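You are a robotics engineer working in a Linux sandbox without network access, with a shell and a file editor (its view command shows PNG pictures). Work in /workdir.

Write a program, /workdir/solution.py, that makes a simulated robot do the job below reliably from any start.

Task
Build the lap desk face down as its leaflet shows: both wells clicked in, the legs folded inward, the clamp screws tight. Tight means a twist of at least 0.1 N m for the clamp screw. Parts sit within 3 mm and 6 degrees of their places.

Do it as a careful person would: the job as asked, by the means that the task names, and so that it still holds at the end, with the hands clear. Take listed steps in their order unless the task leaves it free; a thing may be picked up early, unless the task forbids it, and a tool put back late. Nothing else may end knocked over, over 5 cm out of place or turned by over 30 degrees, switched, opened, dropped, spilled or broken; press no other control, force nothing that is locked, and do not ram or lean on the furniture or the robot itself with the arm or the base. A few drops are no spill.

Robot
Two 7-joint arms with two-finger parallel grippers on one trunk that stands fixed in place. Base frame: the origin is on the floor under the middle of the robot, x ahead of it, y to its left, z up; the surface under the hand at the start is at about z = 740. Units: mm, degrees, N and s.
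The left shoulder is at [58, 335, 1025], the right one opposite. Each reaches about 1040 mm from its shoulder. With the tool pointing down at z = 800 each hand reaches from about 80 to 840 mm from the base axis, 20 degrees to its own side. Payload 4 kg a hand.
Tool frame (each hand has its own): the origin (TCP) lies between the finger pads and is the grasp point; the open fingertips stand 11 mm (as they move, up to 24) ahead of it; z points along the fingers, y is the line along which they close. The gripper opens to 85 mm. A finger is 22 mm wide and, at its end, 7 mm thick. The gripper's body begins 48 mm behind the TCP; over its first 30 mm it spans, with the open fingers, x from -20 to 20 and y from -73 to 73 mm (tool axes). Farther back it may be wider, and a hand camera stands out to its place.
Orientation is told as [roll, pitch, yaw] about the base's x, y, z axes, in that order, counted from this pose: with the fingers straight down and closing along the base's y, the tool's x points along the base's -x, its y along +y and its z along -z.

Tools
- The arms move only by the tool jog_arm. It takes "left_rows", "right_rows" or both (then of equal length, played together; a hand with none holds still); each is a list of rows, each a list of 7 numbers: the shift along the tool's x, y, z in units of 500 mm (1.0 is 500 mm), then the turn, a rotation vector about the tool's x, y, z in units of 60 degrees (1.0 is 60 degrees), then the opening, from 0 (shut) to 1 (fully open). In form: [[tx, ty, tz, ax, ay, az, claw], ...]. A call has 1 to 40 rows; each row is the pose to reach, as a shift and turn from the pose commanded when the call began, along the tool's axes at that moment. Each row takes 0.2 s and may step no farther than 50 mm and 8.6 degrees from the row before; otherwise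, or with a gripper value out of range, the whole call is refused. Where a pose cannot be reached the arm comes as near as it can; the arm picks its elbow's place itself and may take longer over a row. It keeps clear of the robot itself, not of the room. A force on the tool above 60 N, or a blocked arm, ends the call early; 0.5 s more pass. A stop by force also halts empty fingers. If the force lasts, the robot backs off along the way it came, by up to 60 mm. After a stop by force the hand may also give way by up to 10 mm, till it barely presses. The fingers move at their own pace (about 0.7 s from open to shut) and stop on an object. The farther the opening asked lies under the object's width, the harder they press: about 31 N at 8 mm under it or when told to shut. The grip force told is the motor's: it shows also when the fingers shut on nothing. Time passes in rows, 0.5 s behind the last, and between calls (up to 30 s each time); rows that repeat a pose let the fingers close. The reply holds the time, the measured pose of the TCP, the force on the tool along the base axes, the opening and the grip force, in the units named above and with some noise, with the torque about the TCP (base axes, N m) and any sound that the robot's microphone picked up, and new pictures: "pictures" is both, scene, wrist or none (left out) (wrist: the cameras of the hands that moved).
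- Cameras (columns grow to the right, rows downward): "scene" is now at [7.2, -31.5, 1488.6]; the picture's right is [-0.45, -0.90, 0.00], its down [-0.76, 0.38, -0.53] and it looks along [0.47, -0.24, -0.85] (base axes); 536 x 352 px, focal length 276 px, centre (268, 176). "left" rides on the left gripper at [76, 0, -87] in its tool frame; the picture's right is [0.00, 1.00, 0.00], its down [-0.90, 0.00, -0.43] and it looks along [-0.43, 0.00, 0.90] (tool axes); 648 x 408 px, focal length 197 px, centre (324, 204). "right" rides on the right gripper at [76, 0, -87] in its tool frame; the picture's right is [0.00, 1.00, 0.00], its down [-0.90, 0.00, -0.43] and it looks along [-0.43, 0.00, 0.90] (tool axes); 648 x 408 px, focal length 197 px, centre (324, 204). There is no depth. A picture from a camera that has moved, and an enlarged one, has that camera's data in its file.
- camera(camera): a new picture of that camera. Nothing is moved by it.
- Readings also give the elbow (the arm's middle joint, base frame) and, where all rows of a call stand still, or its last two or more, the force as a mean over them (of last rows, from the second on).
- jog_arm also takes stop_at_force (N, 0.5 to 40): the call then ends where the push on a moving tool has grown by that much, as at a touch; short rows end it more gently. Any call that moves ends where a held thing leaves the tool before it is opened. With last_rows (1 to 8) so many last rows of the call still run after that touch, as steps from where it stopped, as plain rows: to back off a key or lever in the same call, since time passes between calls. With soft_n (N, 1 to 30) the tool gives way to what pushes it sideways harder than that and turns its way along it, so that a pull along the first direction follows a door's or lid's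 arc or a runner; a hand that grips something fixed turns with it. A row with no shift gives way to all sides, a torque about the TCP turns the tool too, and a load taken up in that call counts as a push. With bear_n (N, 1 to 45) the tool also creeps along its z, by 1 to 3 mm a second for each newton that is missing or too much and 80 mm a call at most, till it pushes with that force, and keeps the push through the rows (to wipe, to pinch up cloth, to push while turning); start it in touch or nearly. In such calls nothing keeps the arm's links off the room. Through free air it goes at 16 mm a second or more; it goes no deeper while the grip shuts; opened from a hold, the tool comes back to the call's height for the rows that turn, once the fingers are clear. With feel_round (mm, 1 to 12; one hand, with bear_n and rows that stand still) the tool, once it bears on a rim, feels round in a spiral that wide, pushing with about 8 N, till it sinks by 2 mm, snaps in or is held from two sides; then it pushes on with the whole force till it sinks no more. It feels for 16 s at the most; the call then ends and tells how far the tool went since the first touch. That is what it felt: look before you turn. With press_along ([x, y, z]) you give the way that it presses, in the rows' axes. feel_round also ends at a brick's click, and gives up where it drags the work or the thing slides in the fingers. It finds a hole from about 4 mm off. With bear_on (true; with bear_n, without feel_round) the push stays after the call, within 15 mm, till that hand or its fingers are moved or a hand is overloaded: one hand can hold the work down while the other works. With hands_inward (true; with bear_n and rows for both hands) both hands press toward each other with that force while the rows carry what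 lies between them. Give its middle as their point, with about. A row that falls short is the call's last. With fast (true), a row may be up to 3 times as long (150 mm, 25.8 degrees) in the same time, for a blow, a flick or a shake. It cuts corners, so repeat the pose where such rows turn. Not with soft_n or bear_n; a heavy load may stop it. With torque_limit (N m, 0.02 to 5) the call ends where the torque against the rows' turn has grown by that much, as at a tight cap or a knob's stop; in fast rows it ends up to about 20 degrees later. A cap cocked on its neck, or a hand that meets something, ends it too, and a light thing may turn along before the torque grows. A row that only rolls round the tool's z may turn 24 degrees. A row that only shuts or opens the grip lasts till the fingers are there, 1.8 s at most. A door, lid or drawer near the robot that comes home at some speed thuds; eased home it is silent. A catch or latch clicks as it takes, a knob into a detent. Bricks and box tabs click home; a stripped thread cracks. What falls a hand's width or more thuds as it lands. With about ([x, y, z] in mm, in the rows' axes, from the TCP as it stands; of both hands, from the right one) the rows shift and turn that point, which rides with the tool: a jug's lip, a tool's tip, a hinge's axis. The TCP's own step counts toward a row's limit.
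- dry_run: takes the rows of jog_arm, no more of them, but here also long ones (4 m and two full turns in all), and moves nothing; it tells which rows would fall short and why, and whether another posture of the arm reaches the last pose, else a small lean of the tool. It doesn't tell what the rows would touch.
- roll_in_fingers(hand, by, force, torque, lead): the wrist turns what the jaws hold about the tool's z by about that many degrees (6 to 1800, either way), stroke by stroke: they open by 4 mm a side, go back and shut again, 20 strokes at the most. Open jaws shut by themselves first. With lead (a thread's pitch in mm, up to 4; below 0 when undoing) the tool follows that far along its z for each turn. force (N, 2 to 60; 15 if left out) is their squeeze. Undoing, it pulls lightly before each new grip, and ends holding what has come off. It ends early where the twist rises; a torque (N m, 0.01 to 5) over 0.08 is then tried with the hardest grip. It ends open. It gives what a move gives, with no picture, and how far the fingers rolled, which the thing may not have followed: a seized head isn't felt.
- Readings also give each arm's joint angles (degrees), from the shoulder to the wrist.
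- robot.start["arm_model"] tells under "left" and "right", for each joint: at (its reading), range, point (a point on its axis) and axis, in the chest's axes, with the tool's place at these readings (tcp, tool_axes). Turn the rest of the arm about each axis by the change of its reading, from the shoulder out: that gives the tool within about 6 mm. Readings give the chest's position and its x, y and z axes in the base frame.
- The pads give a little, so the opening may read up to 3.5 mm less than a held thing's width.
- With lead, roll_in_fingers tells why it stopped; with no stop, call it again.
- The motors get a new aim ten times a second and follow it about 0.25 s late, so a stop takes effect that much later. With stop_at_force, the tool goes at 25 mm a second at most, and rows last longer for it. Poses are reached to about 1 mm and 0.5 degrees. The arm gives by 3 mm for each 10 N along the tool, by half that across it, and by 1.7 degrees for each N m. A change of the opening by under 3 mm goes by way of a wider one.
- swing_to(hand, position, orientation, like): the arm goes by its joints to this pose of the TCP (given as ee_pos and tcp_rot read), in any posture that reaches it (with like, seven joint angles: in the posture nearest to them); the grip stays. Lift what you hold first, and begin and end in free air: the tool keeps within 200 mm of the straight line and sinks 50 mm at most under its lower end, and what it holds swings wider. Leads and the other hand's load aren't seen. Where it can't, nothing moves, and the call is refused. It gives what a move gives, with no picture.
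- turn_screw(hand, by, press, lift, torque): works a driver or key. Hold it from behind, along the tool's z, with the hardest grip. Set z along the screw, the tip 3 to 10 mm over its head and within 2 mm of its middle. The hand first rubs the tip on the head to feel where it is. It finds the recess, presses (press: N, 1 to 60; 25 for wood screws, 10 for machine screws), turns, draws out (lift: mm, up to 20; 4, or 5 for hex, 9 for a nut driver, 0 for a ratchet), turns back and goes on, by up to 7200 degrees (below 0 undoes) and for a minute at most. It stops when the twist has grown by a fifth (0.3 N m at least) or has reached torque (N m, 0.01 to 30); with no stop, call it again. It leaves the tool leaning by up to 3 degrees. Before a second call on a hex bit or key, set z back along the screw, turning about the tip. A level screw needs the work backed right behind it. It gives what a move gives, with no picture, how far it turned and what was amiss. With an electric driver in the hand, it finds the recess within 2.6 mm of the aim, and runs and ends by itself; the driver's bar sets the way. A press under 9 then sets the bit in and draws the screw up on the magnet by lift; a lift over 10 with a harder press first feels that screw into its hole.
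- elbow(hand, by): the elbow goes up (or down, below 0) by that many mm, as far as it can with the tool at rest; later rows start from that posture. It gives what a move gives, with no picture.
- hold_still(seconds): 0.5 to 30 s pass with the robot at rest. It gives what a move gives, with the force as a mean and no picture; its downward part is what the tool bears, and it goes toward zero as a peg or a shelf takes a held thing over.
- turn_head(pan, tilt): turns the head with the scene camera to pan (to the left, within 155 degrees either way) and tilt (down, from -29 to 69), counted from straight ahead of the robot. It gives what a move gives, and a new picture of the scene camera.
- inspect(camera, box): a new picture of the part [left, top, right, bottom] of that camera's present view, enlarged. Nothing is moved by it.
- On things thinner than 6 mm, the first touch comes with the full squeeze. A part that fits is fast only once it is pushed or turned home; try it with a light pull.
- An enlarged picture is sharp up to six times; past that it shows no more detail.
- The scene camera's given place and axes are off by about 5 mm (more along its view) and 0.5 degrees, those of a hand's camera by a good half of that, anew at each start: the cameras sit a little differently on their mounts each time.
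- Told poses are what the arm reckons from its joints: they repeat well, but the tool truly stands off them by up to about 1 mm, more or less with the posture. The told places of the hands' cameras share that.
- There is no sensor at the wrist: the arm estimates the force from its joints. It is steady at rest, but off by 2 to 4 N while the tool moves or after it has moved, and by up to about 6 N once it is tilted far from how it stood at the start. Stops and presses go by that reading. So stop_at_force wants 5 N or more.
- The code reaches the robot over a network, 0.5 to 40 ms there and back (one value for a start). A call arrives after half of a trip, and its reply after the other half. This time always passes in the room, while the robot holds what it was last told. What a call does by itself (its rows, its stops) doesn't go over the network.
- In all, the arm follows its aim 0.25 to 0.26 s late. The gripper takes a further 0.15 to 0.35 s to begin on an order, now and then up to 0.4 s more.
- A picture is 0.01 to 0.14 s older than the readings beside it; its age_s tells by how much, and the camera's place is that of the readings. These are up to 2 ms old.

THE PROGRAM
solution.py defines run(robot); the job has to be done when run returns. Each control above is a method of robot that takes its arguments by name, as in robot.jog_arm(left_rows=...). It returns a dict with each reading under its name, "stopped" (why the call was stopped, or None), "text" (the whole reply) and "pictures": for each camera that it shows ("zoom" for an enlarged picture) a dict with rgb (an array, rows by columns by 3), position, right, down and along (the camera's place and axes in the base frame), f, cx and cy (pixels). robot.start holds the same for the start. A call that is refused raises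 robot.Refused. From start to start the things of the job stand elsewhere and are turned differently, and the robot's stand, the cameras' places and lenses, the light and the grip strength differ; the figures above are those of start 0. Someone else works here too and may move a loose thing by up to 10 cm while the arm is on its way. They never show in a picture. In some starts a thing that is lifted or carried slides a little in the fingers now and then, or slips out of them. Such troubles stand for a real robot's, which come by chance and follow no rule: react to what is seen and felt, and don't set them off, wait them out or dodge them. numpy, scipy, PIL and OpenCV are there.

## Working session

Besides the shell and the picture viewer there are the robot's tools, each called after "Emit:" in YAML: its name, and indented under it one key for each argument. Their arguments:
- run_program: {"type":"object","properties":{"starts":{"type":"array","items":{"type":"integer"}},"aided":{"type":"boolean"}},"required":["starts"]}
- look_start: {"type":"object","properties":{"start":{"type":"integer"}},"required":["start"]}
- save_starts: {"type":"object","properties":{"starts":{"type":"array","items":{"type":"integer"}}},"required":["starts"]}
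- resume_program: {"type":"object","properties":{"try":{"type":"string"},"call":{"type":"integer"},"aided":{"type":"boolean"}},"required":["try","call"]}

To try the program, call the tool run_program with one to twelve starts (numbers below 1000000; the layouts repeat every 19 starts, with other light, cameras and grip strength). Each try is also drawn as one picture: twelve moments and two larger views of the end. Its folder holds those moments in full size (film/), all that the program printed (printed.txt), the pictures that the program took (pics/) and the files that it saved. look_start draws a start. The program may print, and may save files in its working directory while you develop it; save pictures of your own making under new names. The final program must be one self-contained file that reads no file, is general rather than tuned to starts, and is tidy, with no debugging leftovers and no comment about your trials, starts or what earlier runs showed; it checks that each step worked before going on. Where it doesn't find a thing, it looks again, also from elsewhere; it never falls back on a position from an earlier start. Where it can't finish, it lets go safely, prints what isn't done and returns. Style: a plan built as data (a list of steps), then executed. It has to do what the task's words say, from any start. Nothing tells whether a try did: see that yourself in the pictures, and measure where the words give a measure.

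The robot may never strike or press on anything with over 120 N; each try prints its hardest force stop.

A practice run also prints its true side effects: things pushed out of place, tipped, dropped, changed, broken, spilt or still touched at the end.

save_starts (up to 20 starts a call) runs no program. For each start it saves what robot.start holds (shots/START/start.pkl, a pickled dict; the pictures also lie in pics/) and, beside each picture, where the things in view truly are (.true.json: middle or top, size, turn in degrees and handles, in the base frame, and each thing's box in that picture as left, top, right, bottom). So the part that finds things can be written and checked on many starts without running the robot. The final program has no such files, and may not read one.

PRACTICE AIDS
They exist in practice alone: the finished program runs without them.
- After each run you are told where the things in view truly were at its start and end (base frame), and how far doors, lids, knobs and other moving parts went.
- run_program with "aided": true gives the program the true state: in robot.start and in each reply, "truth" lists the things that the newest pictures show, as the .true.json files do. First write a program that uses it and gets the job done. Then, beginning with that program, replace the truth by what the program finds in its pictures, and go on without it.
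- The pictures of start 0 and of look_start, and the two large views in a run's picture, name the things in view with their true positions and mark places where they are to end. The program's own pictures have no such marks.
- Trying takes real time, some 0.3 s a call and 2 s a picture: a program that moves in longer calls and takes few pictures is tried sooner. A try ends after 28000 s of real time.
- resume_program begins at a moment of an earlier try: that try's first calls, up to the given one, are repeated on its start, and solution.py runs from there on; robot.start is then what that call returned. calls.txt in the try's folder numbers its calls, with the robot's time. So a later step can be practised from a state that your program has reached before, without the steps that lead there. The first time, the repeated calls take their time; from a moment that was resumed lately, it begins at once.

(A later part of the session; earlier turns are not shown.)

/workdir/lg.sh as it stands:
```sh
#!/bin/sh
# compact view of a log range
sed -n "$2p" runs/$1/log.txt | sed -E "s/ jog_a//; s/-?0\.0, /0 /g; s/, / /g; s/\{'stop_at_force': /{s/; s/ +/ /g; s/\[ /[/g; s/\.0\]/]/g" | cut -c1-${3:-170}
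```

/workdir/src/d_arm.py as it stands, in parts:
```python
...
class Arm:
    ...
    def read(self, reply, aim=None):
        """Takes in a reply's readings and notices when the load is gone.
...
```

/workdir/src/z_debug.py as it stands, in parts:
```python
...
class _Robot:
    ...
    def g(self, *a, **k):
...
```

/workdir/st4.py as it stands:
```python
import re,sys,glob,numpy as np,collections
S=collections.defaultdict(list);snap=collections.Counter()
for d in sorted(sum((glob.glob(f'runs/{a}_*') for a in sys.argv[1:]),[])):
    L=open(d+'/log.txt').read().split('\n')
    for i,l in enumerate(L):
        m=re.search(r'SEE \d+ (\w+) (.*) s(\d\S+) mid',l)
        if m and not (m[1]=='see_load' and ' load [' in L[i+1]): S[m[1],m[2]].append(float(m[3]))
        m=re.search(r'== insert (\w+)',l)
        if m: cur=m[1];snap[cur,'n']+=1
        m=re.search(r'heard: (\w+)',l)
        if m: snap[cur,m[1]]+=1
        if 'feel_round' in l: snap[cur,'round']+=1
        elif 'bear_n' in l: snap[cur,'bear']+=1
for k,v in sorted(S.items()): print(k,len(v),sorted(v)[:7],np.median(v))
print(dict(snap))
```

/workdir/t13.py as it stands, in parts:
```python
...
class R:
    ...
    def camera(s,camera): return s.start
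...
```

View /workdir/runs/034_start38/film.png

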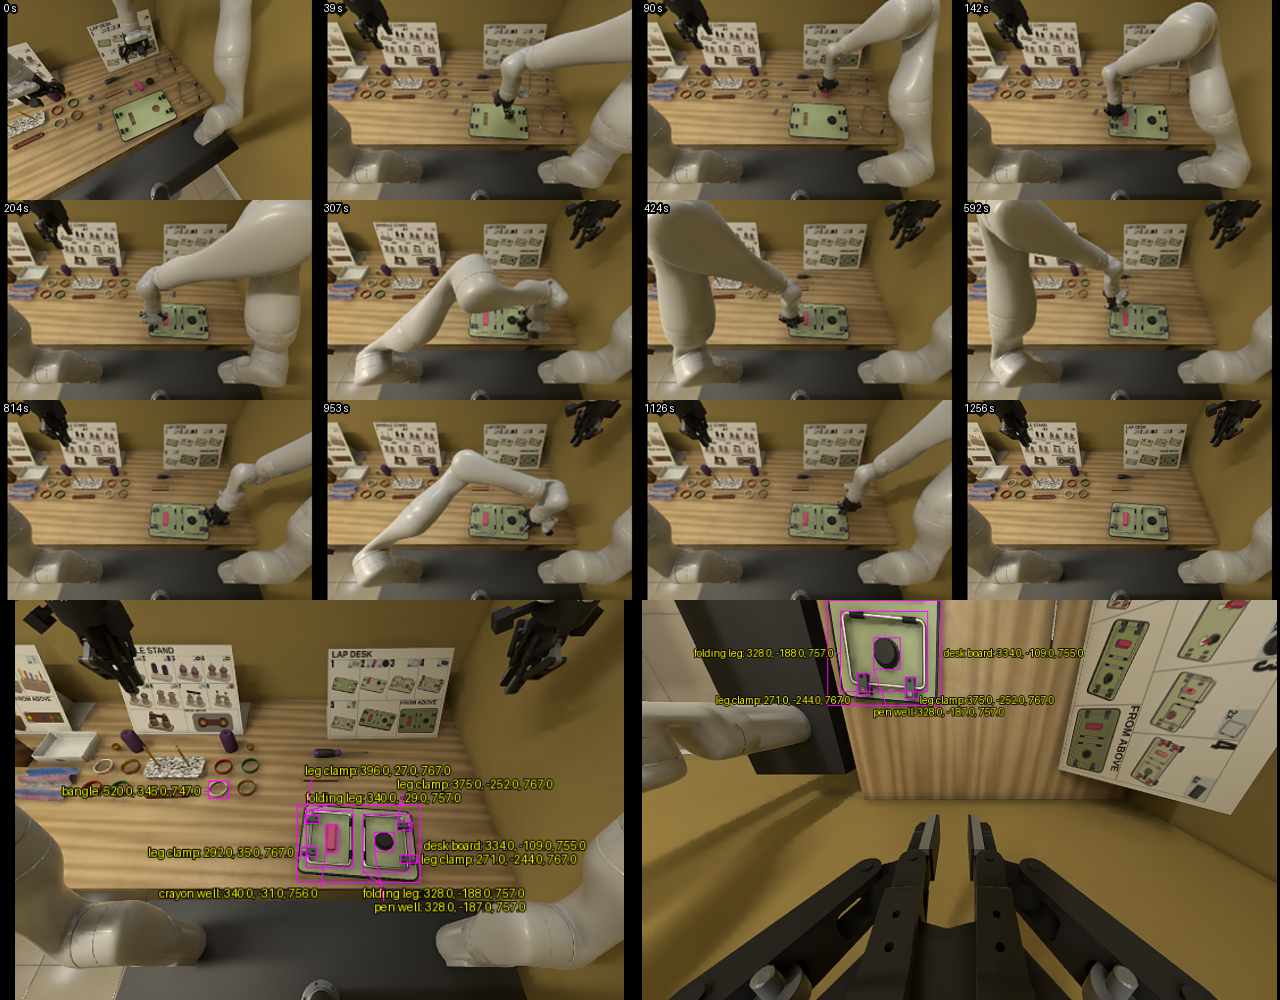

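```bash
cd /workdir; cp -r src dev/src_034; for s in 40 47; do n=$(grep -n '!! pick' runs/034_start$s/log.txt | head -1 | cut -d: -f1); echo "--- $s"; ./lg.sh 034_start$s $((n-9)),$((n+1)) 200; grep -E "truth \[" runs/034_start$s/log.txt | cut -c1-420; done; for s in 42 45; do n=$(grep -n '!! see_loose' runs/034_start$s/log.txt | head -1 | cut -d: -f1); echo "--- $s"; ./lg.sh 034_start$s $((n-3)),$((n+1)) 200; grep -E "truth \[" runs/034_start$s/log.txt | cut -c1-420; done
```

```text
--- 40
 79.6 #43 == pick right 
 93.1 #44 r swing p[691.5 -138.6 822.3] r[0 0.2 -10.5] F[-0.6 1.0 1.9] T-0.09 g54.0/0.1 q3,7=-2.8,151.6 ey-237
 94.3 #45 r 3x[-21.5 4.0 0 0 0 0 54] p[712.7 -138.9 822.4] r[0 0.2 -10.5] F[-0.9 -0.7 2.7] T-0.08 g54.0/0.0 q3,7=-2.9,152.3 ey-236
 95.6 #46 r 2x[0 0 0 0 0 0 36] p[712.7 -138.9 822.4] r[0 0.2 -10.5] F[-1.2 -0.8 3] T-0.04 g36.0/0.1 q3,7=-2.8,152.3 ey-236
 95.6 #47 SEE 010 see_loose crayon well s0.97 mid[712.45 -137.97 751.86] ypr[79.29 0. 0. ] d[-0.51 0.83 0.01] TRUE [712 -138 752] y79 t0
 96.7 #48 r 2x[0.6 0.7 10 0 0 0.2 36] p[712.4 -138.1 812.7] r[0 0.2 -10.5] F[0.2 0.3 2.8] T0.03 g36.0/0.0 q3,7=-2.9,152.2 ey-235
 99.2 #49 r 10x[0 0 36.0 0 0 0 36] {s7} p[712.4 -138.1 776.4] r[0 0.2 -10.5] F[1.8 0.3 2.9] T-0.06 g36.0/0.1 q3,7=-3.1,152.0 ey-234
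 100.8 #50 r 2x[0 0 0 0 0 0 0] p[712.3 -138.1 776.5] r[0 0.2 -10.5] F[1.7 0.1 2.5] T-0.07 g0.0/34.4 q3,7=-3.1,152.0 ey-234
 102.3 #51 r 2x[0 0 0 0 0 0 36] p[712.3 -138.1 776.5] r[0 0.2 -10.5] F[1.6 0.1 2.5] T-0.09 g36.0/0.0 q3,7=-3.1,152.0 ey-234
 102.3 #51 !! pick the fingers did not get the crayon well
 102.3 #51 !! fit the fingers did not get the crayon well
 110.7 #62    truth [('board', 395, -67, 755, 0), ('g leg', 371, -367, 745, 0), ('g leg', 646, -327, 745, 0), ('clamp', 509, 207, 744, 0), ('clamp', 556, -62, 744, 0), ('clamp', 452, 193, 744, 0), ('clamp', 633, -147, 744, 0), ('screw', 487, 139, 751, 0), ('screw', 586, -134, 751, 0), ('screw', 540, -133, 751, 0), ('screw', 574, 155, 751, 0), (' well', 694, -192, 752, 0)]
--- 47
 294.3 #156 cal [82.13 0.13 -91.78 90.03 -0.35 -25.21] [387.42 -99.14 740.19 -90.52 0.02 -0.01]
 298.7 #157 l swing p[700.6 132.7 811.3] r[0.3 0.1 109.1] F[-0.3 -1.2 1.2] T0.08 g85.2/0.1 q3,7=-0.3,54.0 ey228
 299.8 #158 l 3x[0 0 0 0 0 0 85] p[700.5 132.2 811.8] r[0.2 0.2 109] F[-0.1 -1.1 0.9] T0.08 g85.2/0.0 q3,7=-0.3,54.0 ey227
 301.3 #159 l 2x[0 0 0 0 0 0 54] p[700.7 132.1 812.1] r[0.2 0.2 109] F[-0.1 -1.1 1] T0.1 g54.5/0.1 q3,7=-0.3,54.0 ey227
 301.3 #160 SEE 043 see_loose clamp s0.89 mid[698.61 133.65 744.63] ypr[19.36 0. 0. ] d[-1.91 1.58 0.33] TRUE [698 134 744] y-161 t0
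 302.2 #161 l 1x[-2.1 1.3 9.7 0 0 -0.2 54] p[699.1 133.3 802.7] r[0.2 0.2 109] F[-0.6 -0.5 0.9] T-0.03 g54.5/0.0 q3,7=-0.4,54.1 ey228
 304.7 #162 l 10x[0 0 36.0 0 0 0 54] {s7} p[698.7 133.5 766.2] r[0.3 0.1 109] F[0.3 -0.6 0.9] T0.05 g54.5/0.1 q3,7=-0.5,54.0 ey226
 306.4 #163 l 2x[0 0 0 0 0 0 0] p[698.7 133.5 766.1] r[0.3 0.1 109.4] F[0 -0.2 0.6] T0.03 g0.0/28.7 q3,7=-0.4,53.6 ey225
 308.1 #164 l 2x[0 0 0 0 0 0 54] p[698.7 133.5 766.1] r[0.3 0.1 109.4] F[-0.1 -0.4 0.7] T0.05 g54.0/0.0 q3,7=-0.4,53.7 ey225
 308.1 #164 !! pick the fingers did not get the clamp
 308.1 #164 !! fit the fingers did not get the clamp
 319.2 #174    truth [('board', 387, -99, 755, 0), ('clamp', 626, 169, 744, 0), ('clamp', 632, -209, 744, 0), ('clamp', 770, -148, 744, 0), ('screw', 529, -75, 751, 0), ('screw', 574, 180, 751, 0), ('screw', 528, 33, 751, 0), ('screw', 572, -56, 751, 0)]
--- 42
 342.5 #181 r 3x[0 0 0 0 0 0 48] p[616.5 -21.2 813.4] r[-0.2 -0.1 -174] F[-1.4 1.5 0.9] T0.0 g48.1/0.0 q3,7=1.2,-22.1 ey-162
 343.8 #182 r 2x[0 0 0 0 0 0 34] p[616.6 -21.2 813.5] r[-0.1 -0.1 -174] F[-1.4 1.3 0.6] T0.0 g34.0/0.1 q3,7=1.2,-22.1 ey-162
 343.8 #183 SEE 053 see_loose clamp s0.00 mid[630.11 -7.34 744.3 ] ypr[10.36 0. 0. ] d[13.48 13.48 0. ] TRUE [638 -93 744] y14 t0
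 343.8 #183 !! see_loose the clamp is not where it was
 343.8 #183 !! pick the clamp is not where it was
 352.7 #192    truth [('board', 444, -87, 755, 0), ('clamp', 638, -93, 744, 0), ('screw', 544, 152, 751, 0)]
--- 45
 603.3 #335 r 2x[0 0 0 0 0 0 24.6] p[493.2 31.3 825] r[0.2 0.1 -135.2] F[-0.1 -0.1 -0.6] T0.15 g24.0/0.1 q3,7=-0.8,4.3 ey-140
 603.3 #336 SEE 090 see_loose screw s0.00 mid[480.9 18.81 750.33] ypr[-0.14 0. 0. ] d[-12.39 -12.23 0. ] TRUE [478 89 744] y-12 t80
 603.3 #336 SEE 091 see_loose LYING s0.00 mid[479.48 19.76 745.53] ypr[175.79 0. 0. ] d[-13.8 -11.28 0. ] TRUE [478 89 744] y-12 t80
 603.3 #336 !! see_loose the screw is not where it was
 603.3 #336 !! pick the screw is not where it was
 611.0 #345    truth [('board', 343, -26, 755, 0), ('screw', 467, 234, 751, 0), ('screw', 478, 89, 744, 80)]
```

```bash
cd /workdir && cat st2.py | head -50; cat st3.py | head -40; python3 st4.py 034 | cut -c1-200 | head -30
```

```text
import re,sys,glob,numpy as np
np.set_printoptions(precision=1,suppress=True,linewidth=220)
def nums(s): return np.array([float(x) for x in re.findall(r'-?\d+\.?\d*',s)])
for d in sorted(glob.glob(f'runs/{sys.argv[1]}_*')):
    L=open(d+'/log.txt').read().split('\n'); tot=[];ys=None;cmd=0;g=0
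    for i,l in enumerate(L):
        m=re.search(r'SEE (\d+) (see_load|see_loose|check_seat) (.*) s(\S+) mid\[(.*?)\] ypr\[(.*?)\] d\[(.*?)\] ?(.*)',l)
        if m:
            dd=nums(m[7]);a=nums(m[6]);t=nums(m[8])
            lim={'see_load':3,'see_loose':7,'check_seat':1.3}[m[2]]
            last=m[2]!='see_load' or ' load [' in L[i+1]
            if last and (np.linalg.norm(dd)>lim or abs(a[1:]).max()>3 or float(m[4])<.5 or (len(t)>4 and t[4]>2)): print(d[9:],m[1],m[2],m[3],m[4],nums(m[5]),a,dd,m[8])
        if '== tighten' in l: ys=None;tot.append([0,0]);cmd=0
        m=re.search(r'x\[0.0, 0.0, 0.0, -?0.0, -?0.0, (\S+), 0.0\].* g\S+/(\S+)',l)
        if m and tot: cmd+=float(m[1]);g=float(m[2])
        m=re.search(r'see_screw.*ypr\[(.*?)\].*TRUE \[.*\] y(\S+)',l)
        if m:
            y=float(m[2])-nums(m[1])[0]
            if ys is not None:
                k=(ys-y-cmd+300)%360-300; tot[-1][0]+=cmd+k; tot[-1][1]=g
            ys=y;cmd=0
    print(d[5:],'turns',' '.join(f'{a:.0f}@{g:.0f}' for a,g in tot))
import re,sys,glob,numpy as np
for d in sorted(glob.glob(f'runs/{sys.argv[1]}_*')):
    L=open(d+'/log.txt').read().split('\n'); S=[];O=[]
    for l in L:
        if '== tighten' in l: S.append([])
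        m=re.search(r'x\[0.0, 0.0, 0.0, -?0.0, -?0.0, (135|45).0, 0.0\].* T(\S+) g\S+/(\S+)',l)
        if m: S[-1].append(float(m[2]));g=m[3]
        m=re.search(r'2x\[0.0, 0.0, 0.0, -?0.0, -?0.0, 0.0, 19.0\].* T(\S+) g',l)
        if m: O.append(float(m[1]))
    if S:
        f=np.concatenate([s[:15] for s in S]);k=np.concatenate([s[16:] for s in S])
        print(d[5:],g,'free %.3f+-%.3f'%(f.mean(),f.std()),'16th %.3f'%np.mean([s[15] for s in S]),'slip %.3f n%d'%(k.mean(),len(k)),'open %.3f+-%.3f'%(np.mean(O),np.std(O)))
('calibrate_hand', 'board') 60 [0.91, 0.91, 0.92, 0.92, 0.92, 0.92, 0.92] 0.95
('check_seat', 'clamp') 96 [0.77, 0.77, 0.78, 0.78, 0.8, 0.8, 0.8] 0.855
('check_seat', 'crayon well') 24 [0.97, 0.97, 0.98, 0.98, 0.99, 0.99, 0.99] 0.99
('check_seat', 'leg') 48 [0.71, 0.71, 0.72, 0.72, 0.73, 0.73, 0.75] 0.795
('check_seat', 'pen well') 24 [1.0, 1.0, 1.0, 1.0, 1.0, 1.0, 1.0] 1.0
('check_seat', 'screw head') 96 [0.7, 0.7, 0.73, 0.73, 0.75, 0.75, 0.77] 0.83
('see_board', 'board') 792 [0.86, 0.88, 0.88, 0.88, 0.89, 0.89, 0.9] 1.0
('see_load', 'LYING') 2 [0.79, 0.86] 0.825
('see_load', 'clamp') 45 [0.51, 0.51, 0.56, 0.59, 0.66, 0.73, 0.76] 0.84
('see_load', 'crayon well') 2 [0.63, 0.67] 0.65
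('see_load', 'leg') 10 [0.4, 0.46, 0.5, 0.86, 0.86, 0.88, 0.88] 0.87
('see_load', 'screw') 47 [0.44, 0.6, 0.61, 0.65, 0.65, 0.67, 0.67] 0.77
('see_loose', 'LYING') 52 [0.0, 0.15, 0.16, 0.16, 0.18, 0.2, 0.2] 0.25
('see_loose', 'clamp') 51 [0.0, 0.69, 0.7, 0.76, 0.76, 0.77, 0.78] 0.95
('see_loose', 'crayon well') 13 [0.86, 0.96, 0.97, 0.97, 0.97, 0.97, 0.98] 0.98
('see_loose', 'leg') 25 [0.55, 0.56, 0.67, 0.68, 0.72, 0.73, 0.74] 0.77
('see_loose', 'pen well') 12 [0.87, 0.88, 0.89, 0.9, 0.92, 0.92, 0.93] 0.925
('see_loose', 'screw') 52 [0.0, 0.24, 0.24, 0.26, 0.36, 0.55, 0.61] 0.84
('see_screw', 'screw head') 500 [0.53, 0.54, 0.55, 0.55, 0.56, 0.58, 0.58] 0.71
{('pen', 'n'): 12, ('pen', 'snap'): 12, ('crayon', 'n'): 12, ('crayon', 'snap'): 12, ('leg', 'n'): 26, ('clamp', 'n'): 50, ('screw', 'n'): 50, ('crayon', 'pop'): 3, ('crayon', 'bear'): 1, ('clamp', 'b
```

```bash
cd /workdir && python3 st2.py 034 | cut -c1-170; python3 st4.py 034 | tail -1; cat st4.py | tail -22
```

```text
start38 061 see_loose LYING 0.25 [451.  121.3 745.5] [-17.   0.   0.] [-12.9   4.9  -0. ] TRUE [465, 116, 751] y125 t0
start38 087 see_loose LYING 0.22 [489.9   6.2 745.5] [-24.7   0.    0. ] [-13.1   6.2  -0. ] TRUE [503, 0, 751] y69 t0
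start38 117 see_loose LYING 0.30 [ 625.1 -212.3  745.6] [-165.7    0.     0. ] [-2.4  0.1  0. ] TRUE [627, -212, 751] y61 t0
start38 147 see_loose LYING 0.27 [ 649.6 -277.3  745.5] [-16.5   0.    0. ] [-13.9   2.4  -0. ] TRUE [663, -279, 751] y-66 t0
034_start38 turns 2185@36 2185@36 2186@36 2184@35
start39 033 see_load clamp 0.83 [285.8  82.6 809.2] [-92.4   0.2   0.3] [ 0.6  0.3 -3.3] TRUE [285, 82, 810] y-93 t0
start39 060 see_loose LYING 0.20 [489.7 210.1 745.5] [-34.5   0.    0. ] [-12.8   6.1  -0. ] TRUE [503, 204, 751] y24 t0
start39 090 see_loose LYING 0.25 [555.8 202.  745.5] [-25.5   0.    0. ] [-13.3   4.9  -0. ] TRUE [569, 197, 751] y87 t0
start39 120 see_loose LYING 0.24 [602.9 -88.2 745.5] [-52.9   0.    0. ] [-10.2  11.   -0. ] TRUE [612, -99, 751] y-65 t0
start39 146 see_loose LYING 0.28 [ 624.5 -253.6  745.5] [35.2  0.   0. ] [-14.1  -5.3  -0. ] TRUE [638, -248, 751] y-19 t0
034_start39 turns 2181@36 2182@35 2182@36 2180@36
start40 059 see_loose LYING 0.32 [486.5 138.5 745.5] [-134.5    0.     0. ] [-0.9 -0.5 -0. ] TRUE [487, 139, 751] y-144 t0
start40 089 see_loose LYING 0.25 [561.5 147.6 745.5] [18.2  0.   0. ] [-14.1  -7.2  -0. ] TRUE [574, 155, 751] y-174 t0
start40 115 see_loose LYING 0.28 [ 525.7 -138.4  745.5] [14.5  0.   0. ] [-14.7  -4.6  -0. ] TRUE [540, -133, 751] y105 t0
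start40 145 see_loose LYING 0.28 [ 585.5 -134.6  745.5] [-168.7    0.     0. ] [-1.   0.7 -0. ] TRUE [586, -134, 751] y-74 t0
034_start40 turns 2185@42 2183@42 2186@43 2185@43
start41 012 see_load crayon well 0.95 [394.6  33.5 796.8] [-95.1  -0.1   1.8] [ 0.3 -0.1 -3.7] TRUE [394, 34, 799] y85 t0
start41 019 see_load leg 0.91 [394.5  35.5 796.2] [-95.3   4.2  -0.2] [-0.1  0.  -6.4] TRUE [395, 36, 797] y-95 t4
start41 058 see_loose LYING 0.22 [526.6 116.1 745.5] [63.2  0.   0. ] [ -8.  -12.2  -0. ] TRUE [535, 128, 751] y50 t0
start41 088 see_loose LYING 0.20 [551.9 190.2 745.5] [98.6  0.   0. ] [ -1.6 -11.5  -0. ] TRUE [553, 202, 751] y69 t0
start41 118 see_loose LYING 0.25 [658.3 -58.8 745.5] [-147.    0.    0.] [ 0.   0.4 -0. ] TRUE [659, -59, 751] y-45 t0
start41 152 see_loose LYING 0.16 [ 603.5 -162.1  745.5] [-9.1  0.   0. ] [-14.3  -0.4  -0. ] TRUE [617, -161, 751] y-71 t0
034_start41 turns 2179@31 2178@31 2179@30 2180@31
start42 024 see_load leg 0.85 [ 439.  -166.8  799. ] [86.   1.5 -0.5] [-0.2  0.  -4.1] TRUE [438, -167, 800] y86 t2
start42 053 see_loose clamp 0.00 [630.1  -7.3 744.3] [10.4  0.   0. ] [13.5 13.5  0. ] TRUE [638, -93, 744] y14 t0
start42 062 see_loose LYING 0.23 [532.9 143.  745.5] [32.9  0.   0. ] [-12.5  -9.1  -0. ] TRUE [544, 152, 751] y139 t0
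start42 090 see_loose LYING 0.25 [556.8 218.7 745.5] [-44.4   0.    0. ] [-14.1   7.   -0. ] TRUE [569, 212, 751] y39 t0
start42 124 see_loose LYING 0.20 [631.2 153.1 745.5] [-44.9   0.    0. ] [-13.4   8.2  -0. ] TRUE [643, 145, 751] y99 t0
start42 154 see_loose LYING 0.26 [680.  -65.6 745.5] [-151.5    0.     0. ] [-0.8  0.1  0. ] TRUE [679, -66, 751] y154 t0
034_start42 turns 2175@26 2177@26 2178@26 2179@26
start43 034 check_seat clamp 0.84 [303.4  95.3 767.9] [-91.    0.   -0.7] [-0.7 -0.2  1.3] TRUE [304, 96, 767] y90 t0
start43 035 check_seat clamp 0.84 [303.4  95.3 767.9] [-91.    0.   -0.7] [-0.7 -0.2  1.3] TRUE [304, 96, 767] y90 t0
start43 048 check_seat clamp 0.93 [ 303.5 -184.5  767.6] [-91.6  -0.7   0. ] [-0.4 -1.   1.4] TRUE [304, -184, 767] y89 t0
start43 049 check_seat clamp 0.93 [ 303.5 -184.5  767.6] [-91.6  -0.7   0. ] [-0.4 -1.   1.4] TRUE [304, -184, 767] y89 t0
start43 058 see_loose LYING 0.25 [511.3 129.5 745.5] [62.3  0.   0. ] [-10.  -10.2  -0. ] TRUE [521, 142, 751] y162 t0
start43 084 see_loose LYING 0.22 [587.3 -63.7 745.5] [-133.3    0.     0. ] [-3.9 -2.5 -0. ] TRUE [593, -58, 751] y-30 t0
start43 110 see_loose LYING 0.31 [ 613.2 -143.2  745.5] [-174.9    0.     0. ] [0.8 3.6 0. ] TRUE [614, -143, 751] y-45 t0
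start43 136 see_loose LYING 0.30 [ 479.2 -150.4  745.5] [10.  0.  0.] [-12.1  -2.6  -0. ] TRUE [494, -146, 751] y-49 t0
034_start43 turns 2543@32 2180@32 2184@32 2184@32
start44 027 see_load leg 0.84 [ 380.1 -176.9  799.2] [86.1  1.8 -0.7] [ 0.7 -0.1 -3.7] TRUE [380, -177, 801] y86 t2
start44 061 see_loose LYING 0.25 [451.5 116.3 745.5] [-44.   0.   0.] [-10.9   9.6  -0. ] TRUE [463, 107, 751] y155 t0
start44 087 see_loose LYING 0.16 [ 631.9 -115.2  745.5] [87.  0.  0.] [ -3.7 -13.8  -0. ] TRUE [636, -102, 751] y-124 t0
start44 119 see_loose LYING 0.23 [ 630.3 -149.8  745.5] [15.8  0.   0. ] [-14.3  -4.    0. ] TRUE [644, -146, 751] y-88 t0
start44 153 see_loose LYING 0.28 [ 362.5 -292.7  745.5] [-19.9   0.    0. ] [-14.3   3.1  -0. ] TRUE [377, -296, 751] y0 t0
034_start44 turns 2183@36 2185@36 2184@36 2184@35
start45 022 check_seat leg 0.77 [347.   54.7 756.9] [-91.4   0.4  -0.1] [ 1.3  0.6 -0.1] TRUE [346, 55, 757] y-91 t0
start45 023 check_seat leg 0.77 [347.1  54.7 756.9] [-91.4   0.4  -0.1] [ 1.4  0.6 -0.1] TRUE [346, 55, 757] y-91 t0
start45 061 see_loose LYING 0.25 [517.9 178.  745.5] [25.1  0.   0. ] [-12.6  -8.2  -0. ] TRUE [530, 186, 751] y-162 t0
start45 090 see_loose screw 0.00 [480.9  18.8 750.3] [-0.1  0.   0. ] [-12.4 -12.2   0. ] TRUE [478, 89, 744] y-12 t80
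start45 091 see_loose LYING 0.00 [479.5  19.8 745.5] [175.8   0.    0. ] [-13.8 -11.3   0. ] TRUE [478, 89, 744] y-12 t80
start45 093 see_loose LYING 0.26 [457.8 223.7 745.5] [41.8  0.   0. ] [-8.9 -8.8 -0. ] TRUE [467, 234, 751] y-81 t0
start45 095 see_load screw 0.80 [399.2 125.  818.8] [-90.9  -1.3   2.9] [ 0.9 -0.6  1.8] TRUE [399, 125, 818] y-170 t4
start45 119 see_loose LYING 0.15 [ 657.8 -144.8  745.5] [130.8   0.    0. ] [ 9.7 -8.6  0. ] TRUE [647, -136, 751] y-36 t0
start45 144 see_loose screw 0.24 [486.6  87.  750.3] [111.5   0.    0. ] [11.8  0.  -0. ] TRUE [478, 89, 744] y-12 t80
start45 145 see_loose LYING 0.64 [478.6  88.9 745.5] [-68.7   0.    0. ] [ 3.8  1.9 -0.1] TRUE [478, 89, 744] y-12 t80
start45 146 see_loose screw 0.26 [483.1  78.1 750.2] [-68.7   0.    0. ] [  4.5 -10.8  -0. ] TRUE [478, 89, 744] y-12 t80
start45 147 see_loose LYING 0.62 [478.5  88.6 745.5] [-68.1   0.    0. ] [-0.1 -0.3  0. ] TRUE [478, 89, 744] y-12 t80
start45 149 see_load LYING 0.61 [ 393.4 -166.5  811.6] [-92.1 -88.9 166.4] [ 3.6 12.5 -5.7] TRUE [390, -177, 817] y91 t2
034_start45 turns 2179@30 2179@30 2176@30 2195@30
start46 041 check_seat clamp 0.87 [408.9  61.6 767.2] [-94.    0.1  -0.4] [-0.7 -0.2  1.2] TRUE [410, 62, 767] y-93 t0
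start46 042 check_seat clamp 0.87 [408.9  61.6 767.2] [-94.    0.1  -0.4] [-0.7 -0.2  1.2] TRUE [410, 62, 767] y-93 t0
start46 057 see_loose LYING 0.25 [388.6 214.7 745.5] [34.7  0.   0. ] [-10.7  -9.9  -0. ] TRUE [399, 226, 751] y-33 t0
start46 083 see_loose LYING 0.25 [453.6 201.5 745.5] [41.9  0.   0. ] [-10.2 -10.2  -0. ] TRUE [463, 213, 751] y-84 t0
start46 112 see_loose LYING 0.18 [637.8 168.  745.5] [-53.2   0.    0. ] [-6.9 13.7  0. ] TRUE [644, 156, 751] y-63 t0
start46 114 see_load screw 0.74 [ 286.7 -227.1  815.3] [-93.4   0.9   3.4] [ 2.   0.3 -2.1] TRUE [285, -227, 818] y-157 t1
start46 117 see_load screw 0.60 [ 284.5 -227.9  817.1] [-93.4  -2.   -6. ] [-0.3 -0.2 -0.3] TRUE [283, -227, 820] y-155 t9
start46 119 see_loose screw 0.24 [528.1 -72.3 750.3] [0. 0. 0.] [ 3.1  2.7 -0. ] TRUE [522, -68, 744] y-21 t80
start46 120 see_loose LYING 0.51 [523.2 -68.6 745.5] [102.2   0.    0. ] [-1.8  6.4 -0. ] TRUE [522, -68, 744] y-21 t80
start46 122 see_loose LYING 0.23 [ 565.2 -184.7  745.5] [-10.2   0.    0. ] [-13.4   1.1  -0. ] TRUE [580, -183, 751] y111 t0
start46 147 see_loose screw 0.36 [519.8 -58.5 750.3] [102.2   0.    0. ] [-3.4 10.1  0. ] TRUE [522, -68, 744] y-21 t80
start46 148 see_loose LYING 0.74 [522.1 -68.3 745.5] [102.2   0.    0. ] [-1.1  0.3  0. ] TRUE [522, -68, 744] y-21 t80
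start46 150 see_load LYING 0.86 [ 388.5 -235.2  816.3] [ 68.8 -78.1   1.7] [-0.1  0.1 -0.3] TRUE [389, -234, 816] y-90 t1
034_start46 turns 2183@37 2186@37 2186@37 2186@37
start47 049 check_seat clamp 0.86 [440.2  40.1 767.4] [-90.8  -0.3  -0.5] [-0.5 -0.5  1.2] TRUE [440, 40, 767] y89 t0
start47 050 check_seat clamp 0.86 [440.2  40.1 767.4] [-90.8  -0.3  -0.5] [-0.5 -0.5  1.2] TRUE [440, 40, 767] y89 t0
start47 062 check_seat clamp 0.95 [ 438.2 -239.   767.4] [-90.8   0.3   0.1] [0.3 0.9 1.1] TRUE [438, -239, 767] y89 t0
start47 063 check_seat clamp 0.95 [ 438.2 -239.   767.4] [-90.8   0.3   0.1] [0.3 0.9 1.1] TRUE [438, -239, 767] y89 t0
start47 065 see_loose LYING 0.39 [573.3 180.6 745.5] [123.2   0.    0. ] [-2.9  1.1 -0. ] TRUE [574, 180, 751] y86 t0
start47 091 see_loose LYING 0.23 [517.7  43.4 745.5] [-51.9   0.    0. ] [-12.   11.3  -0. ] TRUE [528, 33, 751] y25 t0
start47 117 see_loose LYING 0.26 [559.3 -48.3 745.5] [-45.5   0.    0. ] [-12.6   9.2  -0. ] TRUE [572, -56, 751] y17 t0
start47 143 see_loose LYING 0.21 [521.5 -62.2 745.5] [-69.1   0.    0. ] [-8.3 13.9 -0. ] TRUE [529, -75, 751] y-89 t0
034_start47 turns 2182@36 2180@35 2180@36 2180@36
start48 060 see_loose LYING 0.23 [436.4 200.5 745.5] [-35.6   0.    0. ] [-12.7   6.9  -0. ] TRUE [449, 194, 751] y-36 t0
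start48 094 see_loose LYING 0.22 [345.4 185.6 745.5] [-52.   0.   0.] [-10.2  10.   -0. ] TRUE [355, 176, 751] y-64 t0
start48 124 see_loose LYING 0.23 [472.9 129.8 745.5] [-45.7   0.    0. ] [-11.1   9.5  -0. ] TRUE [483, 120, 751] y-122 t0
start48 150 see_loose LYING 0.21 [511.  117.8 745.5] [-36.3   0.    0. ] [-10.9   8.7  -0. ] TRUE [523, 110, 751] y162 t0
034_start48 turns 2183@36 2182@36 2182@36 2182@36
start49 037 see_load clamp 0.78 [348.4   0.2 817.6] [-87.2  -3.4   0.1] [ 0.4 -4.2  5.4] TRUE [348, 4, 813] y93 t0
start49 044 check_seat clamp 0.83 [348.4   4.5 767.8] [-87.4  -0.3  -0.3] [ 0.1 -0.1  1.4] TRUE [348, 5, 767] y93 t0
start49 045 check_seat clamp 0.83 [348.4   4.5 767.8] [-87.4  -0.3  -0.3] [ 0.1 -0.1  1.4] TRUE [348, 5, 767] y93 t0
start49 061 see_loose LYING 0.30 [512.4 148.6 745.5] [-131.6    0.     0. ] [-2.  -0.3 -0. ] TRUE [513, 149, 751] y-172 t0
start49 099 see_loose LYING 0.27 [566.2 125.  745.5] [24.8  0.   0. ] [-14.7  -7.7  -0. ] TRUE [579, 133, 751] y-155 t0
start49 125 see_loose LYING 0.22 [639.2  97.3 745.5] [-7.3  0.   0. ] [-4.3 -3.3  0. ] TRUE [641, 101, 751] y128 t0
start49 155 see_loose LYING 0.37 [552.1 -76.9 745.5] [-150.9    0.     0. ] [-1.2  0.5 -0. ] TRUE [552, -77, 751] y-149 t0
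034_start49 turns 2173@21 2174@21 2173@21 2174@20
{('pen', 'n'): 12, ('pen', 'snap'): 12, ('crayon', 'n'): 12, ('crayon', 'snap'): 12, ('leg', 'n'): 26, ('clamp', 'n'): 50, ('screw', 'n'): 50, ('crayon', 'pop'): 3, ('crayon', 'bear'): 1, ('clamp', 'bear'): 4, ('clamp', 'round'): 1, ('screw', 'bear'): 4, ('screw', 'round'): 2}
import re,sys,glob,numpy as np,collections
S=collections.defaultdict(list);snap=collections.Counter()
for d in sorted(sum((glob.glob(f'runs/{a}_*') for a in sys.argv[1:]),[])):
    L=open(d+'/log.txt').read().split('\n')
    for i,l in enumerate(L):
        m=re.search(r'SEE \d+ (\w+) (.*) s(\d\S+) mid',l)
        if m and not (m[1]=='see_load' and ' load [' in L[i+1]): S[m[1],m[2]].append(float(m[3]))
        m=re.search(r'== insert (\w+)',l)
        if m: cur=m[1];snap[cur,'n']+=1
        m=re.search(r'heard: (\w+)',l)
        if m: snap[cur,m[1]]+=1
        if 'feel_round' in l: snap[cur,'round']+=1
        elif 'bear_n' in l: snap[cur,'bear']+=1
for k,v in sorted(S.items()): print(k,len(v),sorted(v)[:7],np.median(v))
print(dict(snap))
```

```bash
cd /workdir && sed -i "s/if last and (/if last and not (m[3]=='LYING' and m[2]=='see_loose') and (/" st2.py; grep -l "pop" runs/03[24]*/log.txt runs/026*/log.txt; for f in $(grep -l "pop" runs/034*/log.txt); do r=$(echo $f | cut -d/ -f2); n=$(grep -n 'heard: pop' $f | head -1 | cut -d: -f1); echo "--- $r"; ./lg.sh $r $((n-6)),$((n+7)) 210; done
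```

```text
runs/034_start40/log.txt
runs/034_start46/log.txt
runs/034_start49/log.txt
runs/026_start15/log.txt
--- 034_start40
 141.3 #72 load [0.34 0.08 36.38 90.25 -0.1 0.1 ]
 141.3 #73 SEE 013 see_board board s0.88 mid[394.53 -67.11 746.05] ypr[-85.93 0.01 0.03] d[-0.47 0.12 0.05] TRUE [395 -67 755] y-86 t0
 142.5 #74 r 2x[0.3 0.1 10.1 0 0 -0.3 0] p[389.3 10.2 815] r[0 -0.1 4] F[-0.5 0.5 3.3] T-0.06 g21.9/43.1 q3,7=1.2,139.1 ey-145
 144.3 #75 r 6x[0.1 0 23.0 0 0 0 0] {s7} p[389.3 10.4 792.1] r[0 -0.1 4] F[0.7 -0.6 3] T0.0 g21.9/42.6 q3,7=0.8,138.8 ey-136
 147.2 #76 r 12x[0 0 17.0 0 0 0 0] {s7} p[389.6 10.7 779.8] r[0.1 -0.1 4] F[-0.6 -1.2 4.5] T0.02 g21.9/42.4 q3,7=0.5,138.6 ey-131 heard: snap stopped in row 12 (right hand): the force on the tool changed by as 
 147.2 #76 inserted True
 148.6 #77 r 2x[0 0 0 0 0 0 30] p[389.7 10.7 779.7] r[0.1 -0.1 4.3] F[-0.6 -0.6 4] T-0.01 g29.7/0.0 q3,7=0.3,138.9 ey-131 heard: pop
 148.6 #77 == check_seat crayon well
 149.7 #78 r 3x[-0.1 0.1 -29.4 0 0 0 30] p[389.4 10.5 809.2] r[0.1 -0.1 4.3] F[0.8 1.2 0] T-0.14 g29.7/0.0 q3,7=-0.1,138.5 ey-145
 150.9 #79 r 3x[0 -0.2 -5.1 0 0 0 30] p[389.2 10.7 814] r[0.1 -0.1 4.3] F[-0.5 1.3 0.2] T-0.03 g29.7/0.1 q3,7=-0.2,138.4 ey-147
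 150.9 #80 SEE 014 see_board board s0.91 mid[394.45 -66.96 746.07] ypr[-85.9 0. 0.02] d[-0.08 0.15 0.07] TRUE [395 -67 755] y-86 t0
 150.9 #81 SEE 015 check_seat crayon well s0.99 mid[388.89 10.92 754.61] ypr[-85.81 -0.01 0.61] d[0.01 0.07 -0.11] TRUE [389 11 755] y-86 t0
 150.9 #81 SEE 016 check_seat crayon well s0.99 mid[388.89 10.92 754.61] ypr[-85.81 -0.01 0.61] d[0.01 0.07 -0.11] TRUE [389 11 755] y-86 t0
 150.9 #81 == fit leg 1
--- 034_start46
 104.4 #54 load [-0.06 -0.09 36.23 90.12 -0.2 0.2 ]
 104.4 #55 SEE 012 see_board board s0.92 mid[349.24 -75. 745.78] ypr[-93.74 -0.01 0.02] d[-0.39 -0.25 -0.22] TRUE [350 -74 755] y-93 t0
 105.6 #56 r 2x[0.3 -0.2 10 0 0 -0.3 0] p[354.5 2.9 814.4] r[0 0 -3.9] F[-1.7 0.3 0.3] T0.14 g21.8/36.4 q3,7=-1.2,126.8 ey-153
 107.3 #57 r 6x[0.1 -0.1 23.0 0 0 0 0] {s7} p[354.1 2.7 791.5] r[0 0 -3.9] F[-2.2 -1.8 1.7] T0.17 g21.8/37.0 q3,7=-1.4,126.4 ey-142
 110.2 #58 r 12x[0.1 -0.1 17.0 0 0 0 0] {s7} p[354.3 3.0 779.3] r[0 0 -3.9] F[-1.5 -1.7 1.4] T0.09 g21.8/37.0 q3,7=-1.5,126.1 ey-136 heard: snap stopped in row 12 (right hand): the force on the tool changed by 
 110.2 #58 inserted True
 111.5 #59 r 2x[0 0 0 0 0 0 30] p[354.5 3.1 779.3] r[0 -0.3 -3.5] F[-1.0 -2.0 1.7] T-0.02 g29.6/0.0 q3,7=-1.4,126.1 ey-136 heard: pop
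 111.5 #59 == check_seat crayon well
 112.7 #60 r 3x[0 0 -29.9 0 0 0 30] p[354.1 2.6 809.2] r[0 -0.3 -3.6] F[-1.0 0.2 0.1] T-0.01 g30.0/0.1 q3,7=-2.0,125.8 ey-152
 113.8 #61 r 3x[-0.1 0 -4.6 -0.2 -0.2 0 30] p[353.7 3.2 813.7] r[0.5 -0.3 -3.6] F[-1.5 0.2 0.6] T0.01 g30.0/0.1 q3,7=-2.4,126.2 ey-156
 113.8 #62 SEE 013 see_board board s0.93 mid[348.94 -74.8 745.73] ypr[-93.72 -0.02 0.01] d[-0.31 0.2 -0.27] TRUE [350 -74 755] y-93 t0
 113.8 #63 SEE 014 check_seat crayon well s0.99 mid[354.23 3.36 754.18] ypr[-93.76 -0.12 0.48] d[0.22 0.31 -0.17] TRUE [355 4 755] y87 t0
 113.8 #63 SEE 015 check_seat crayon well s0.99 mid[354.23 3.36 754.18] ypr[-93.76 -0.12 0.48] d[0.22 0.31 -0.17] TRUE [355 4 755] y87 t0
 113.8 #63 == fit leg 1
--- 034_start49
 102.7 #54 load [0.33 -0.18 36.37 90.15 -0.2 0.2 ]
 102.7 #55 SEE 012 see_board board s0.91 mid[406.97 -132.88 745.96] ypr[-87.19 0. 0.03] d[-0.68 -0.12 -0.04] TRUE [407 -133 755] y-87 t0
 103.8 #56 r 2x[1.0 0.1 9.8 0 0 -0.1 0] p[403.8 -54.5 814.8] r[0.1 -0.1 2.7] F[1.0 -0.6 0.2] T0.11 g22.0/21.1 q3,7=-1.0,143.4 ey-186
 105.5 #57 r 6x[0.1 -0.1 23.0 0 0 0 0] {s7} p[403.2 -55.0 791.8] r[0.1 0 2.7] F[1.0 -0.3 0.8] T0.1 g22.0/20.7 q3,7=0.0,144.3 ey-174
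 108.4 #58 r 12x[0.1 -0.1 17.0 0 0 0 0] {s7} p[403.7 -54.7 779.4] r[0.1 -0.2 2.7] F[0.9 -0.7 3.1] T0.1 g22.0/20.7 q3,7=-0.2,144.0 ey-169 heard: snap stopped in row 12 (right hand): the force on the tool changed
 108.4 #58 inserted True
 109.8 #59 r 2x[0 0 0 0 0 0 30] p[403.5 -54.8 779.4] r[0.1 -0.3 3] F[0.6 -0.8 1.8] T0.14 g30.0/0.0 q3,7=-0.2,144.1 ey-169 heard: pop
 109.8 #59 == check_seat crayon well
 110.9 #60 r 3x[-0.1 0.1 -29.8 0 0 0 30] p[402.9 -54.8 809.2] r[0.2 -0.3 3] F[0 -0.7 -1.6] T-0.06 g30.0/0.0 q3,7=-0.7,143.7 ey-183
 112.0 #61 r 3x[-0.6 -0.3 -4.8 -0.1 0 -0.2 30] p[403.7 -55.1 813.7] r[0.1 -0.3 3] F[0.6 -1.2 -2.4] T-0.06 g30.0/0.1 q3,7=-0.8,143.7 ey-185
 112.0 #62 SEE 013 see_board board s0.94 mid[407.16 -132.92 746. ] ypr[-87.23 -0. 0.02] d[0.19 -0.04 -0. ] TRUE [407 -133 755] y-87 t0
 112.0 #63 SEE 014 check_seat crayon well s0.98 mid[403.16 -55.07 754.49] ypr[-87.1 -0.1 0.56] d[-0.22 -0.06 -0.16] TRUE [403 -55 755] y93 t0
 112.0 #63 SEE 015 check_seat crayon well s0.98 mid[403.16 -55.07 754.49] ypr[-87.1 -0.1 0.56] d[-0.22 -0.06 -0.16] TRUE [403 -55 755] y93 t0
 112.0 #63 == fit leg 1
```

```bash
cd /workdir; cat > st5.py <<'EOF'
import re,sys,glob,numpy as np
def nums(s): return np.array([float(x) for x in re.findall(r'-?\d+\.?\d*',s)])
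for d in sorted(sum((glob.glob(f'runs/{a}_*') for a in sys.argv[2:]),[])):
    try: L=open(d+'/log.txt').read().split('\n')
    except: continue
    for i,l in enumerate(L):
        if re.search('== insert '+sys.argv[1],l):
            out=[]
            for k in L[i+1:i+22]:
                if '== fit' in k or '== insert' in k: break
                m=re.search(r'(\d+)x(\[.*?\]) (\{.*?\})? ?p(\[.*?\]) r(\[.*?\]) F(\[.*?\]) T(\S+) g(\S+)/(\S+)',k)
                if m and nums(m[4])[2]<788: out.append(f"{'B' if m[3] and 'bear' in m[3] else ''}z{nums(m[4])[2]} F{nums(m[6])[2]} g{float(m[8]):.0f}/{float(m[9]):.0f} {' '.join(re.findall('heard: ([a-z, ]+?)(?: stop|$)',k))}{' S' if 'stopped' in k else ''}")
                m=re.search(r'check_seat.*mid(\[.*?\]) ypr(\[.*?\]).*TRUE (\[.*?\])',k)
                if m: out.append(f"seen {nums(m[1])[2]:.1f} true {nums(m[3])[2]:.0f}");break
            print(d[5:],' | '.join(out))
EOF
python3 st5.py crayon 026 032 034; echo; python3 st5.py pen 034; grep -h -o "heard: [a-z, ]*" runs/*/log.txt | sed 's/ stopped.*//' | sort | uniq -c
```

```text
026_start0 z779.7 F-0.3 g22/31 snap S | z779.7 F-1.5 g30/0  | seen 754.3 true 756
026_start1 z779.6 F0.4 g22/24 snap S | z779.7 F0.4 g30/0  | seen 754.5 true 756
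026_start15 z783.5 F0.3 g22/40 snap S | z783.5 F-0.8 g30/0 pop | seen 754.7 true 755
026_start2 z779.6 F1.4 g22/26 snap S | z779.7 F0.8 g30/0  | seen 754.5 true 756
026_start3 
026_start3 z778.9 F-0.7 g22/22  | z775.3 F0.3 g22/23  S | z775.2 F-1.3 g30/0 
026_start3 
026_start3 z778.7 F0.8 g22/23  | z775.3 F0.5 g22/23  S | z775.2 F0.6 g30/0 
026_start3 
026_start3 z778.4 F0.4 g22/22  | z775.1 F0.1 g22/23  S | z775.0 F1.8 g30/0 
026_start3 
026_start3 z778.9 F0.1 g22/22  | z775.1 F3.7 g22/23  | z775.0 F-1.1 g30/0 
026_start3 
026_start3 z778.4 F0.6 g22/23  | z775.2 F1.6 g22/23  S | z775.1 F0.9 g30/0 
026_start3 
026_start3 z779.7 F0.2 g22/22  | z775.0 F1.4 g22/23  S | z774.9 F-0.8 g30/0 
026_start3 
026_start3 z778.6 F1.1 g22/23  | z775.3 F0.8 g22/23  S | z775.3 F-0.6 g30/0 
026_start3 
026_start3 z779.2 F-0.7 g22/23  | z775.0 F0.9 g22/23  S | z774.8 F1.0 g30/0 
026_start3 
026_start3 z778.0 F1.6 g22/24  | z774.9 F0.7 g22/23  S | z774.8 F0.7 g30/0 
026_start3 
026_start3 z779.5 F0.4 g22/22  | z775.2 F1.1 g22/23  S | z775.1 F0.7 g30/0 
026_start3 
026_start3 z777.8 F0.9 g22/22  | z774.9 F-0.1 g22/23  S | z774.8 F-0.1 g30/0 
026_start3 
026_start3 z778.1 F0.8 g22/23  | z774.9 F1.1 g22/23  S | z774.8 F1.0 g30/0 
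026_start5 z779.4 F1.3 g22/23 snap S | z779.4 F1.1 g30/0  | seen 754.4 true 756
026_start6 z780.0 F0.4 g22/31 snap S | z780.0 F1.3 g30/0  | seen 754.8 true 756
026_start7 z780.1 F0.9 g22/40 snap S | z780.2 F-0.3 g30/0  | seen 754.3 true 756
026_start8 z779.9 F-1.9 g22/41 snap S | z781.0 F0.9 g30/0  | seen 754.5 true 756
026_start9 z779.5 F-1.9 g22/26 snap S | z779.5 F-2.6 g30/0  | seen 754.5 true 756
032_start10 z779.7 F1.0 g22/34 snap S | z779.7 F0.4 g30/0  | seen 754.6 true 756
032_start11 z780.2 F-0.4 g22/39 snap S | z780.2 F-0.5 g30/0  | seen 754.8 true 756
032_start12 z779.9 F-1.3 g22/40 snap S | z779.9 F-1.0 g30/0  | seen 754.8 true 756
032_start13 z779.5 F1.0 g22/26 snap S | z779.5 F0.5 g30/0  | seen 754.6 true 756
032_start14 z779.6 F-0.4 g22/24 snap S | z780.5 F0.1 g30/0  | seen 754.8 true 756
032_start16 z779.5 F0.2 g22/30 snap S | z779.5 F0.0 g30/0  | seen 754.6 true 756
032_start17 z779.6 F-1.2 g22/22 snap S | z779.6 F-1.0 g30/0  | seen 754.6 true 756
032_start18 z783.5 F2.4 g22/29 snap S | z783.5 F0.8 g30/0  | seen 754.9 true 756
032_start3 z779.8 F0.1 g22/23 snap S | z779.8 F0.0 g30/0  | seen 754.8 true 756
032_start7 z779.8 F-0.8 g22/40 snap S | z779.9 F-0.4 g30/0  | seen 754.1 true 756
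034_start38 z780.5 F3.5 g22/36 snap S | z780.5 F2.6 g30/0  | seen 755.0 true 756
034_start39 z779.8 F1.9 g22/36 snap S | z779.8 F1.6 g30/0  | seen 754.9 true 756
034_start40 z779.8 F4.5 g22/42 snap S | z779.7 F4.0 g30/0 pop | seen 754.6 true 755
034_start41 z784.1 F1.1 g22/32  S | Bz782.6 F24.8 g22/31 snap | z782.6 F-0.6 g30/0  | seen 754.3 true 756
034_start42 z779.9 F2.0 g22/25 snap S | z780.5 F4.5 g30/0  | seen 754.6 true 756
034_start43 z780.0 F0.6 g22/32 snap S | z779.8 F0.0 g30/0  | seen 754.7 true 756
034_start44 z780.0 F0.2 g22/36 snap S | z780.0 F0.1 g30/0  | seen 754.4 true 756
034_start45 z781.3 F2.2 g22/30 snap S | z781.3 F1.1 g30/0  | seen 754.3 true 756
034_start46 z779.3 F1.4 g22/37 snap S | z779.3 F1.7 g30/0 pop | seen 754.2 true 755
034_start47 z779.7 F-0.6 g22/36 snap S | z779.7 F-0.4 g30/0  | seen 754.6 true 756
034_start48 z779.6 F2.0 g22/36 snap S | z779.6 F1.5 g30/0  | seen 754.6 true 756
034_start49 z779.4 F3.1 g22/21 snap S | z779.4 F1.8 g30/0 pop | seen 754.5 true 755

034_start38 z777.6 F4.3 g47/35 snap S | z777.6 F4.0 g54/0  | seen 756.1 true 757
034_start39 z778.0 F2.1 g47/35 snap S | z778.0 F1.7 g54/0  | seen 756.3 true 757
034_start40 z778.0 F3.6 g46/43 snap S | z778.0 F3.1 g54/0  | seen 756.2 true 757
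034_start41 z777.7 F0.4 g46/29 snap S | z777.7 F-0.6 g54/0  | seen 755.7 true 757
034_start42 z777.9 F2.0 g46/25 snap S | z777.9 F1.8 g54/0  | seen 755.9 true 757
034_start43 z777.8 F0.2 g46/32 snap S | z777.8 F-0.2 g54/0  | seen 755.8 true 757
034_start44 z777.6 F-0.1 g47/36 snap S | z777.6 F-0.4 g54/0  | seen 755.3 true 757
034_start45 z777.7 F1.6 g47/30 snap S | z777.7 F1.8 g54/0  | seen 755.7 true 757
034_start46 z778.2 F1.3 g47/37 snap S | z778.2 F0.6 g54/0  | seen 755.8 true 757
034_start47 z777.7 F-0.1 g46/36 snap S | z777.7 F-0.8 g54/0  | seen 756.0 true 757
034_start48 z777.9 F0.6 g46/36 snap S | z777.9 F0.6 g54/0  | seen 755.9 true 757
034_start49 z778.0 F2.2 g47/21 snap S | z778.0 F1.3 g55/0  | seen 755.9 true 757
      4 heard: pop
     83 heard: snap
```

```bash
cd /workdir && sed -n 55,62p runs/034_start49/calls.txt | cut -c1-200; cat > dev/raw.py <<'EOF'
import numpy as np
H='right'
def show(tag,r):
    g=lambda x:r[f'{H}_{x}']
    known = ('t:', 'left_', 'right_', 'chest', 'head pan', 'right joints allow', 'left joints allow', 'stops so')
    print(tag,r['t'],g('ee_pos'),g('tcp_rot'),'F',g('wrist_force'),'g',g('finger_gap'),g('finger_force'),*[l[:70] for l in r['text'].split('\n') if not l.startswith(known)])
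def go(robot,tag,dz,gap,n=2,**k):
    gaps=gap if isinstance(gap,list) else [gap]*n
    r=robot.jog_arm(**{H+'_rows':[[0,0,dz*(i+1)/len(gaps)/500,0,0,0,g/85] for i,g in enumerate(gaps)]},**k);show(tag,r);return r
def truth(robot,*names):
    r=robot.camera(camera=H)
    print('   ',[(t['name'],t['centre'],t['yaw'],t['tilt']) for t in r['truth'] if t['name'] in names], r.get('text','')[:0])
    return r
EOF
cat dev/raw.py > solution.py; cat >> solution.py <<'EOF'
def run(robot):
    print(robot.start['text'][-330:])
    r=truth(robot,'crayon well','desk board'); print([t for t in r['truth'] if t['name']=='crayon well'])
    go(robot,'hold',0,0,8)
    go(robot,'open',0,30)
    truth(robot,'crayon well','desk board')
    go(robot,'shut',0,0)
    for i in range(4):
        go(robot,'pull',-1.5,0,3)
        truth(robot,'crayon well','desk board')
EOF
```

```text
55 102.8 s camera
56 103.8 s jog_arm
57 105.5 s jog_arm
58 108.4 s jog_arm
59 109.8 s jog_arm
60 110.9 s jog_arm
61 112.0 s jog_arm
62 112.0 s camera
```

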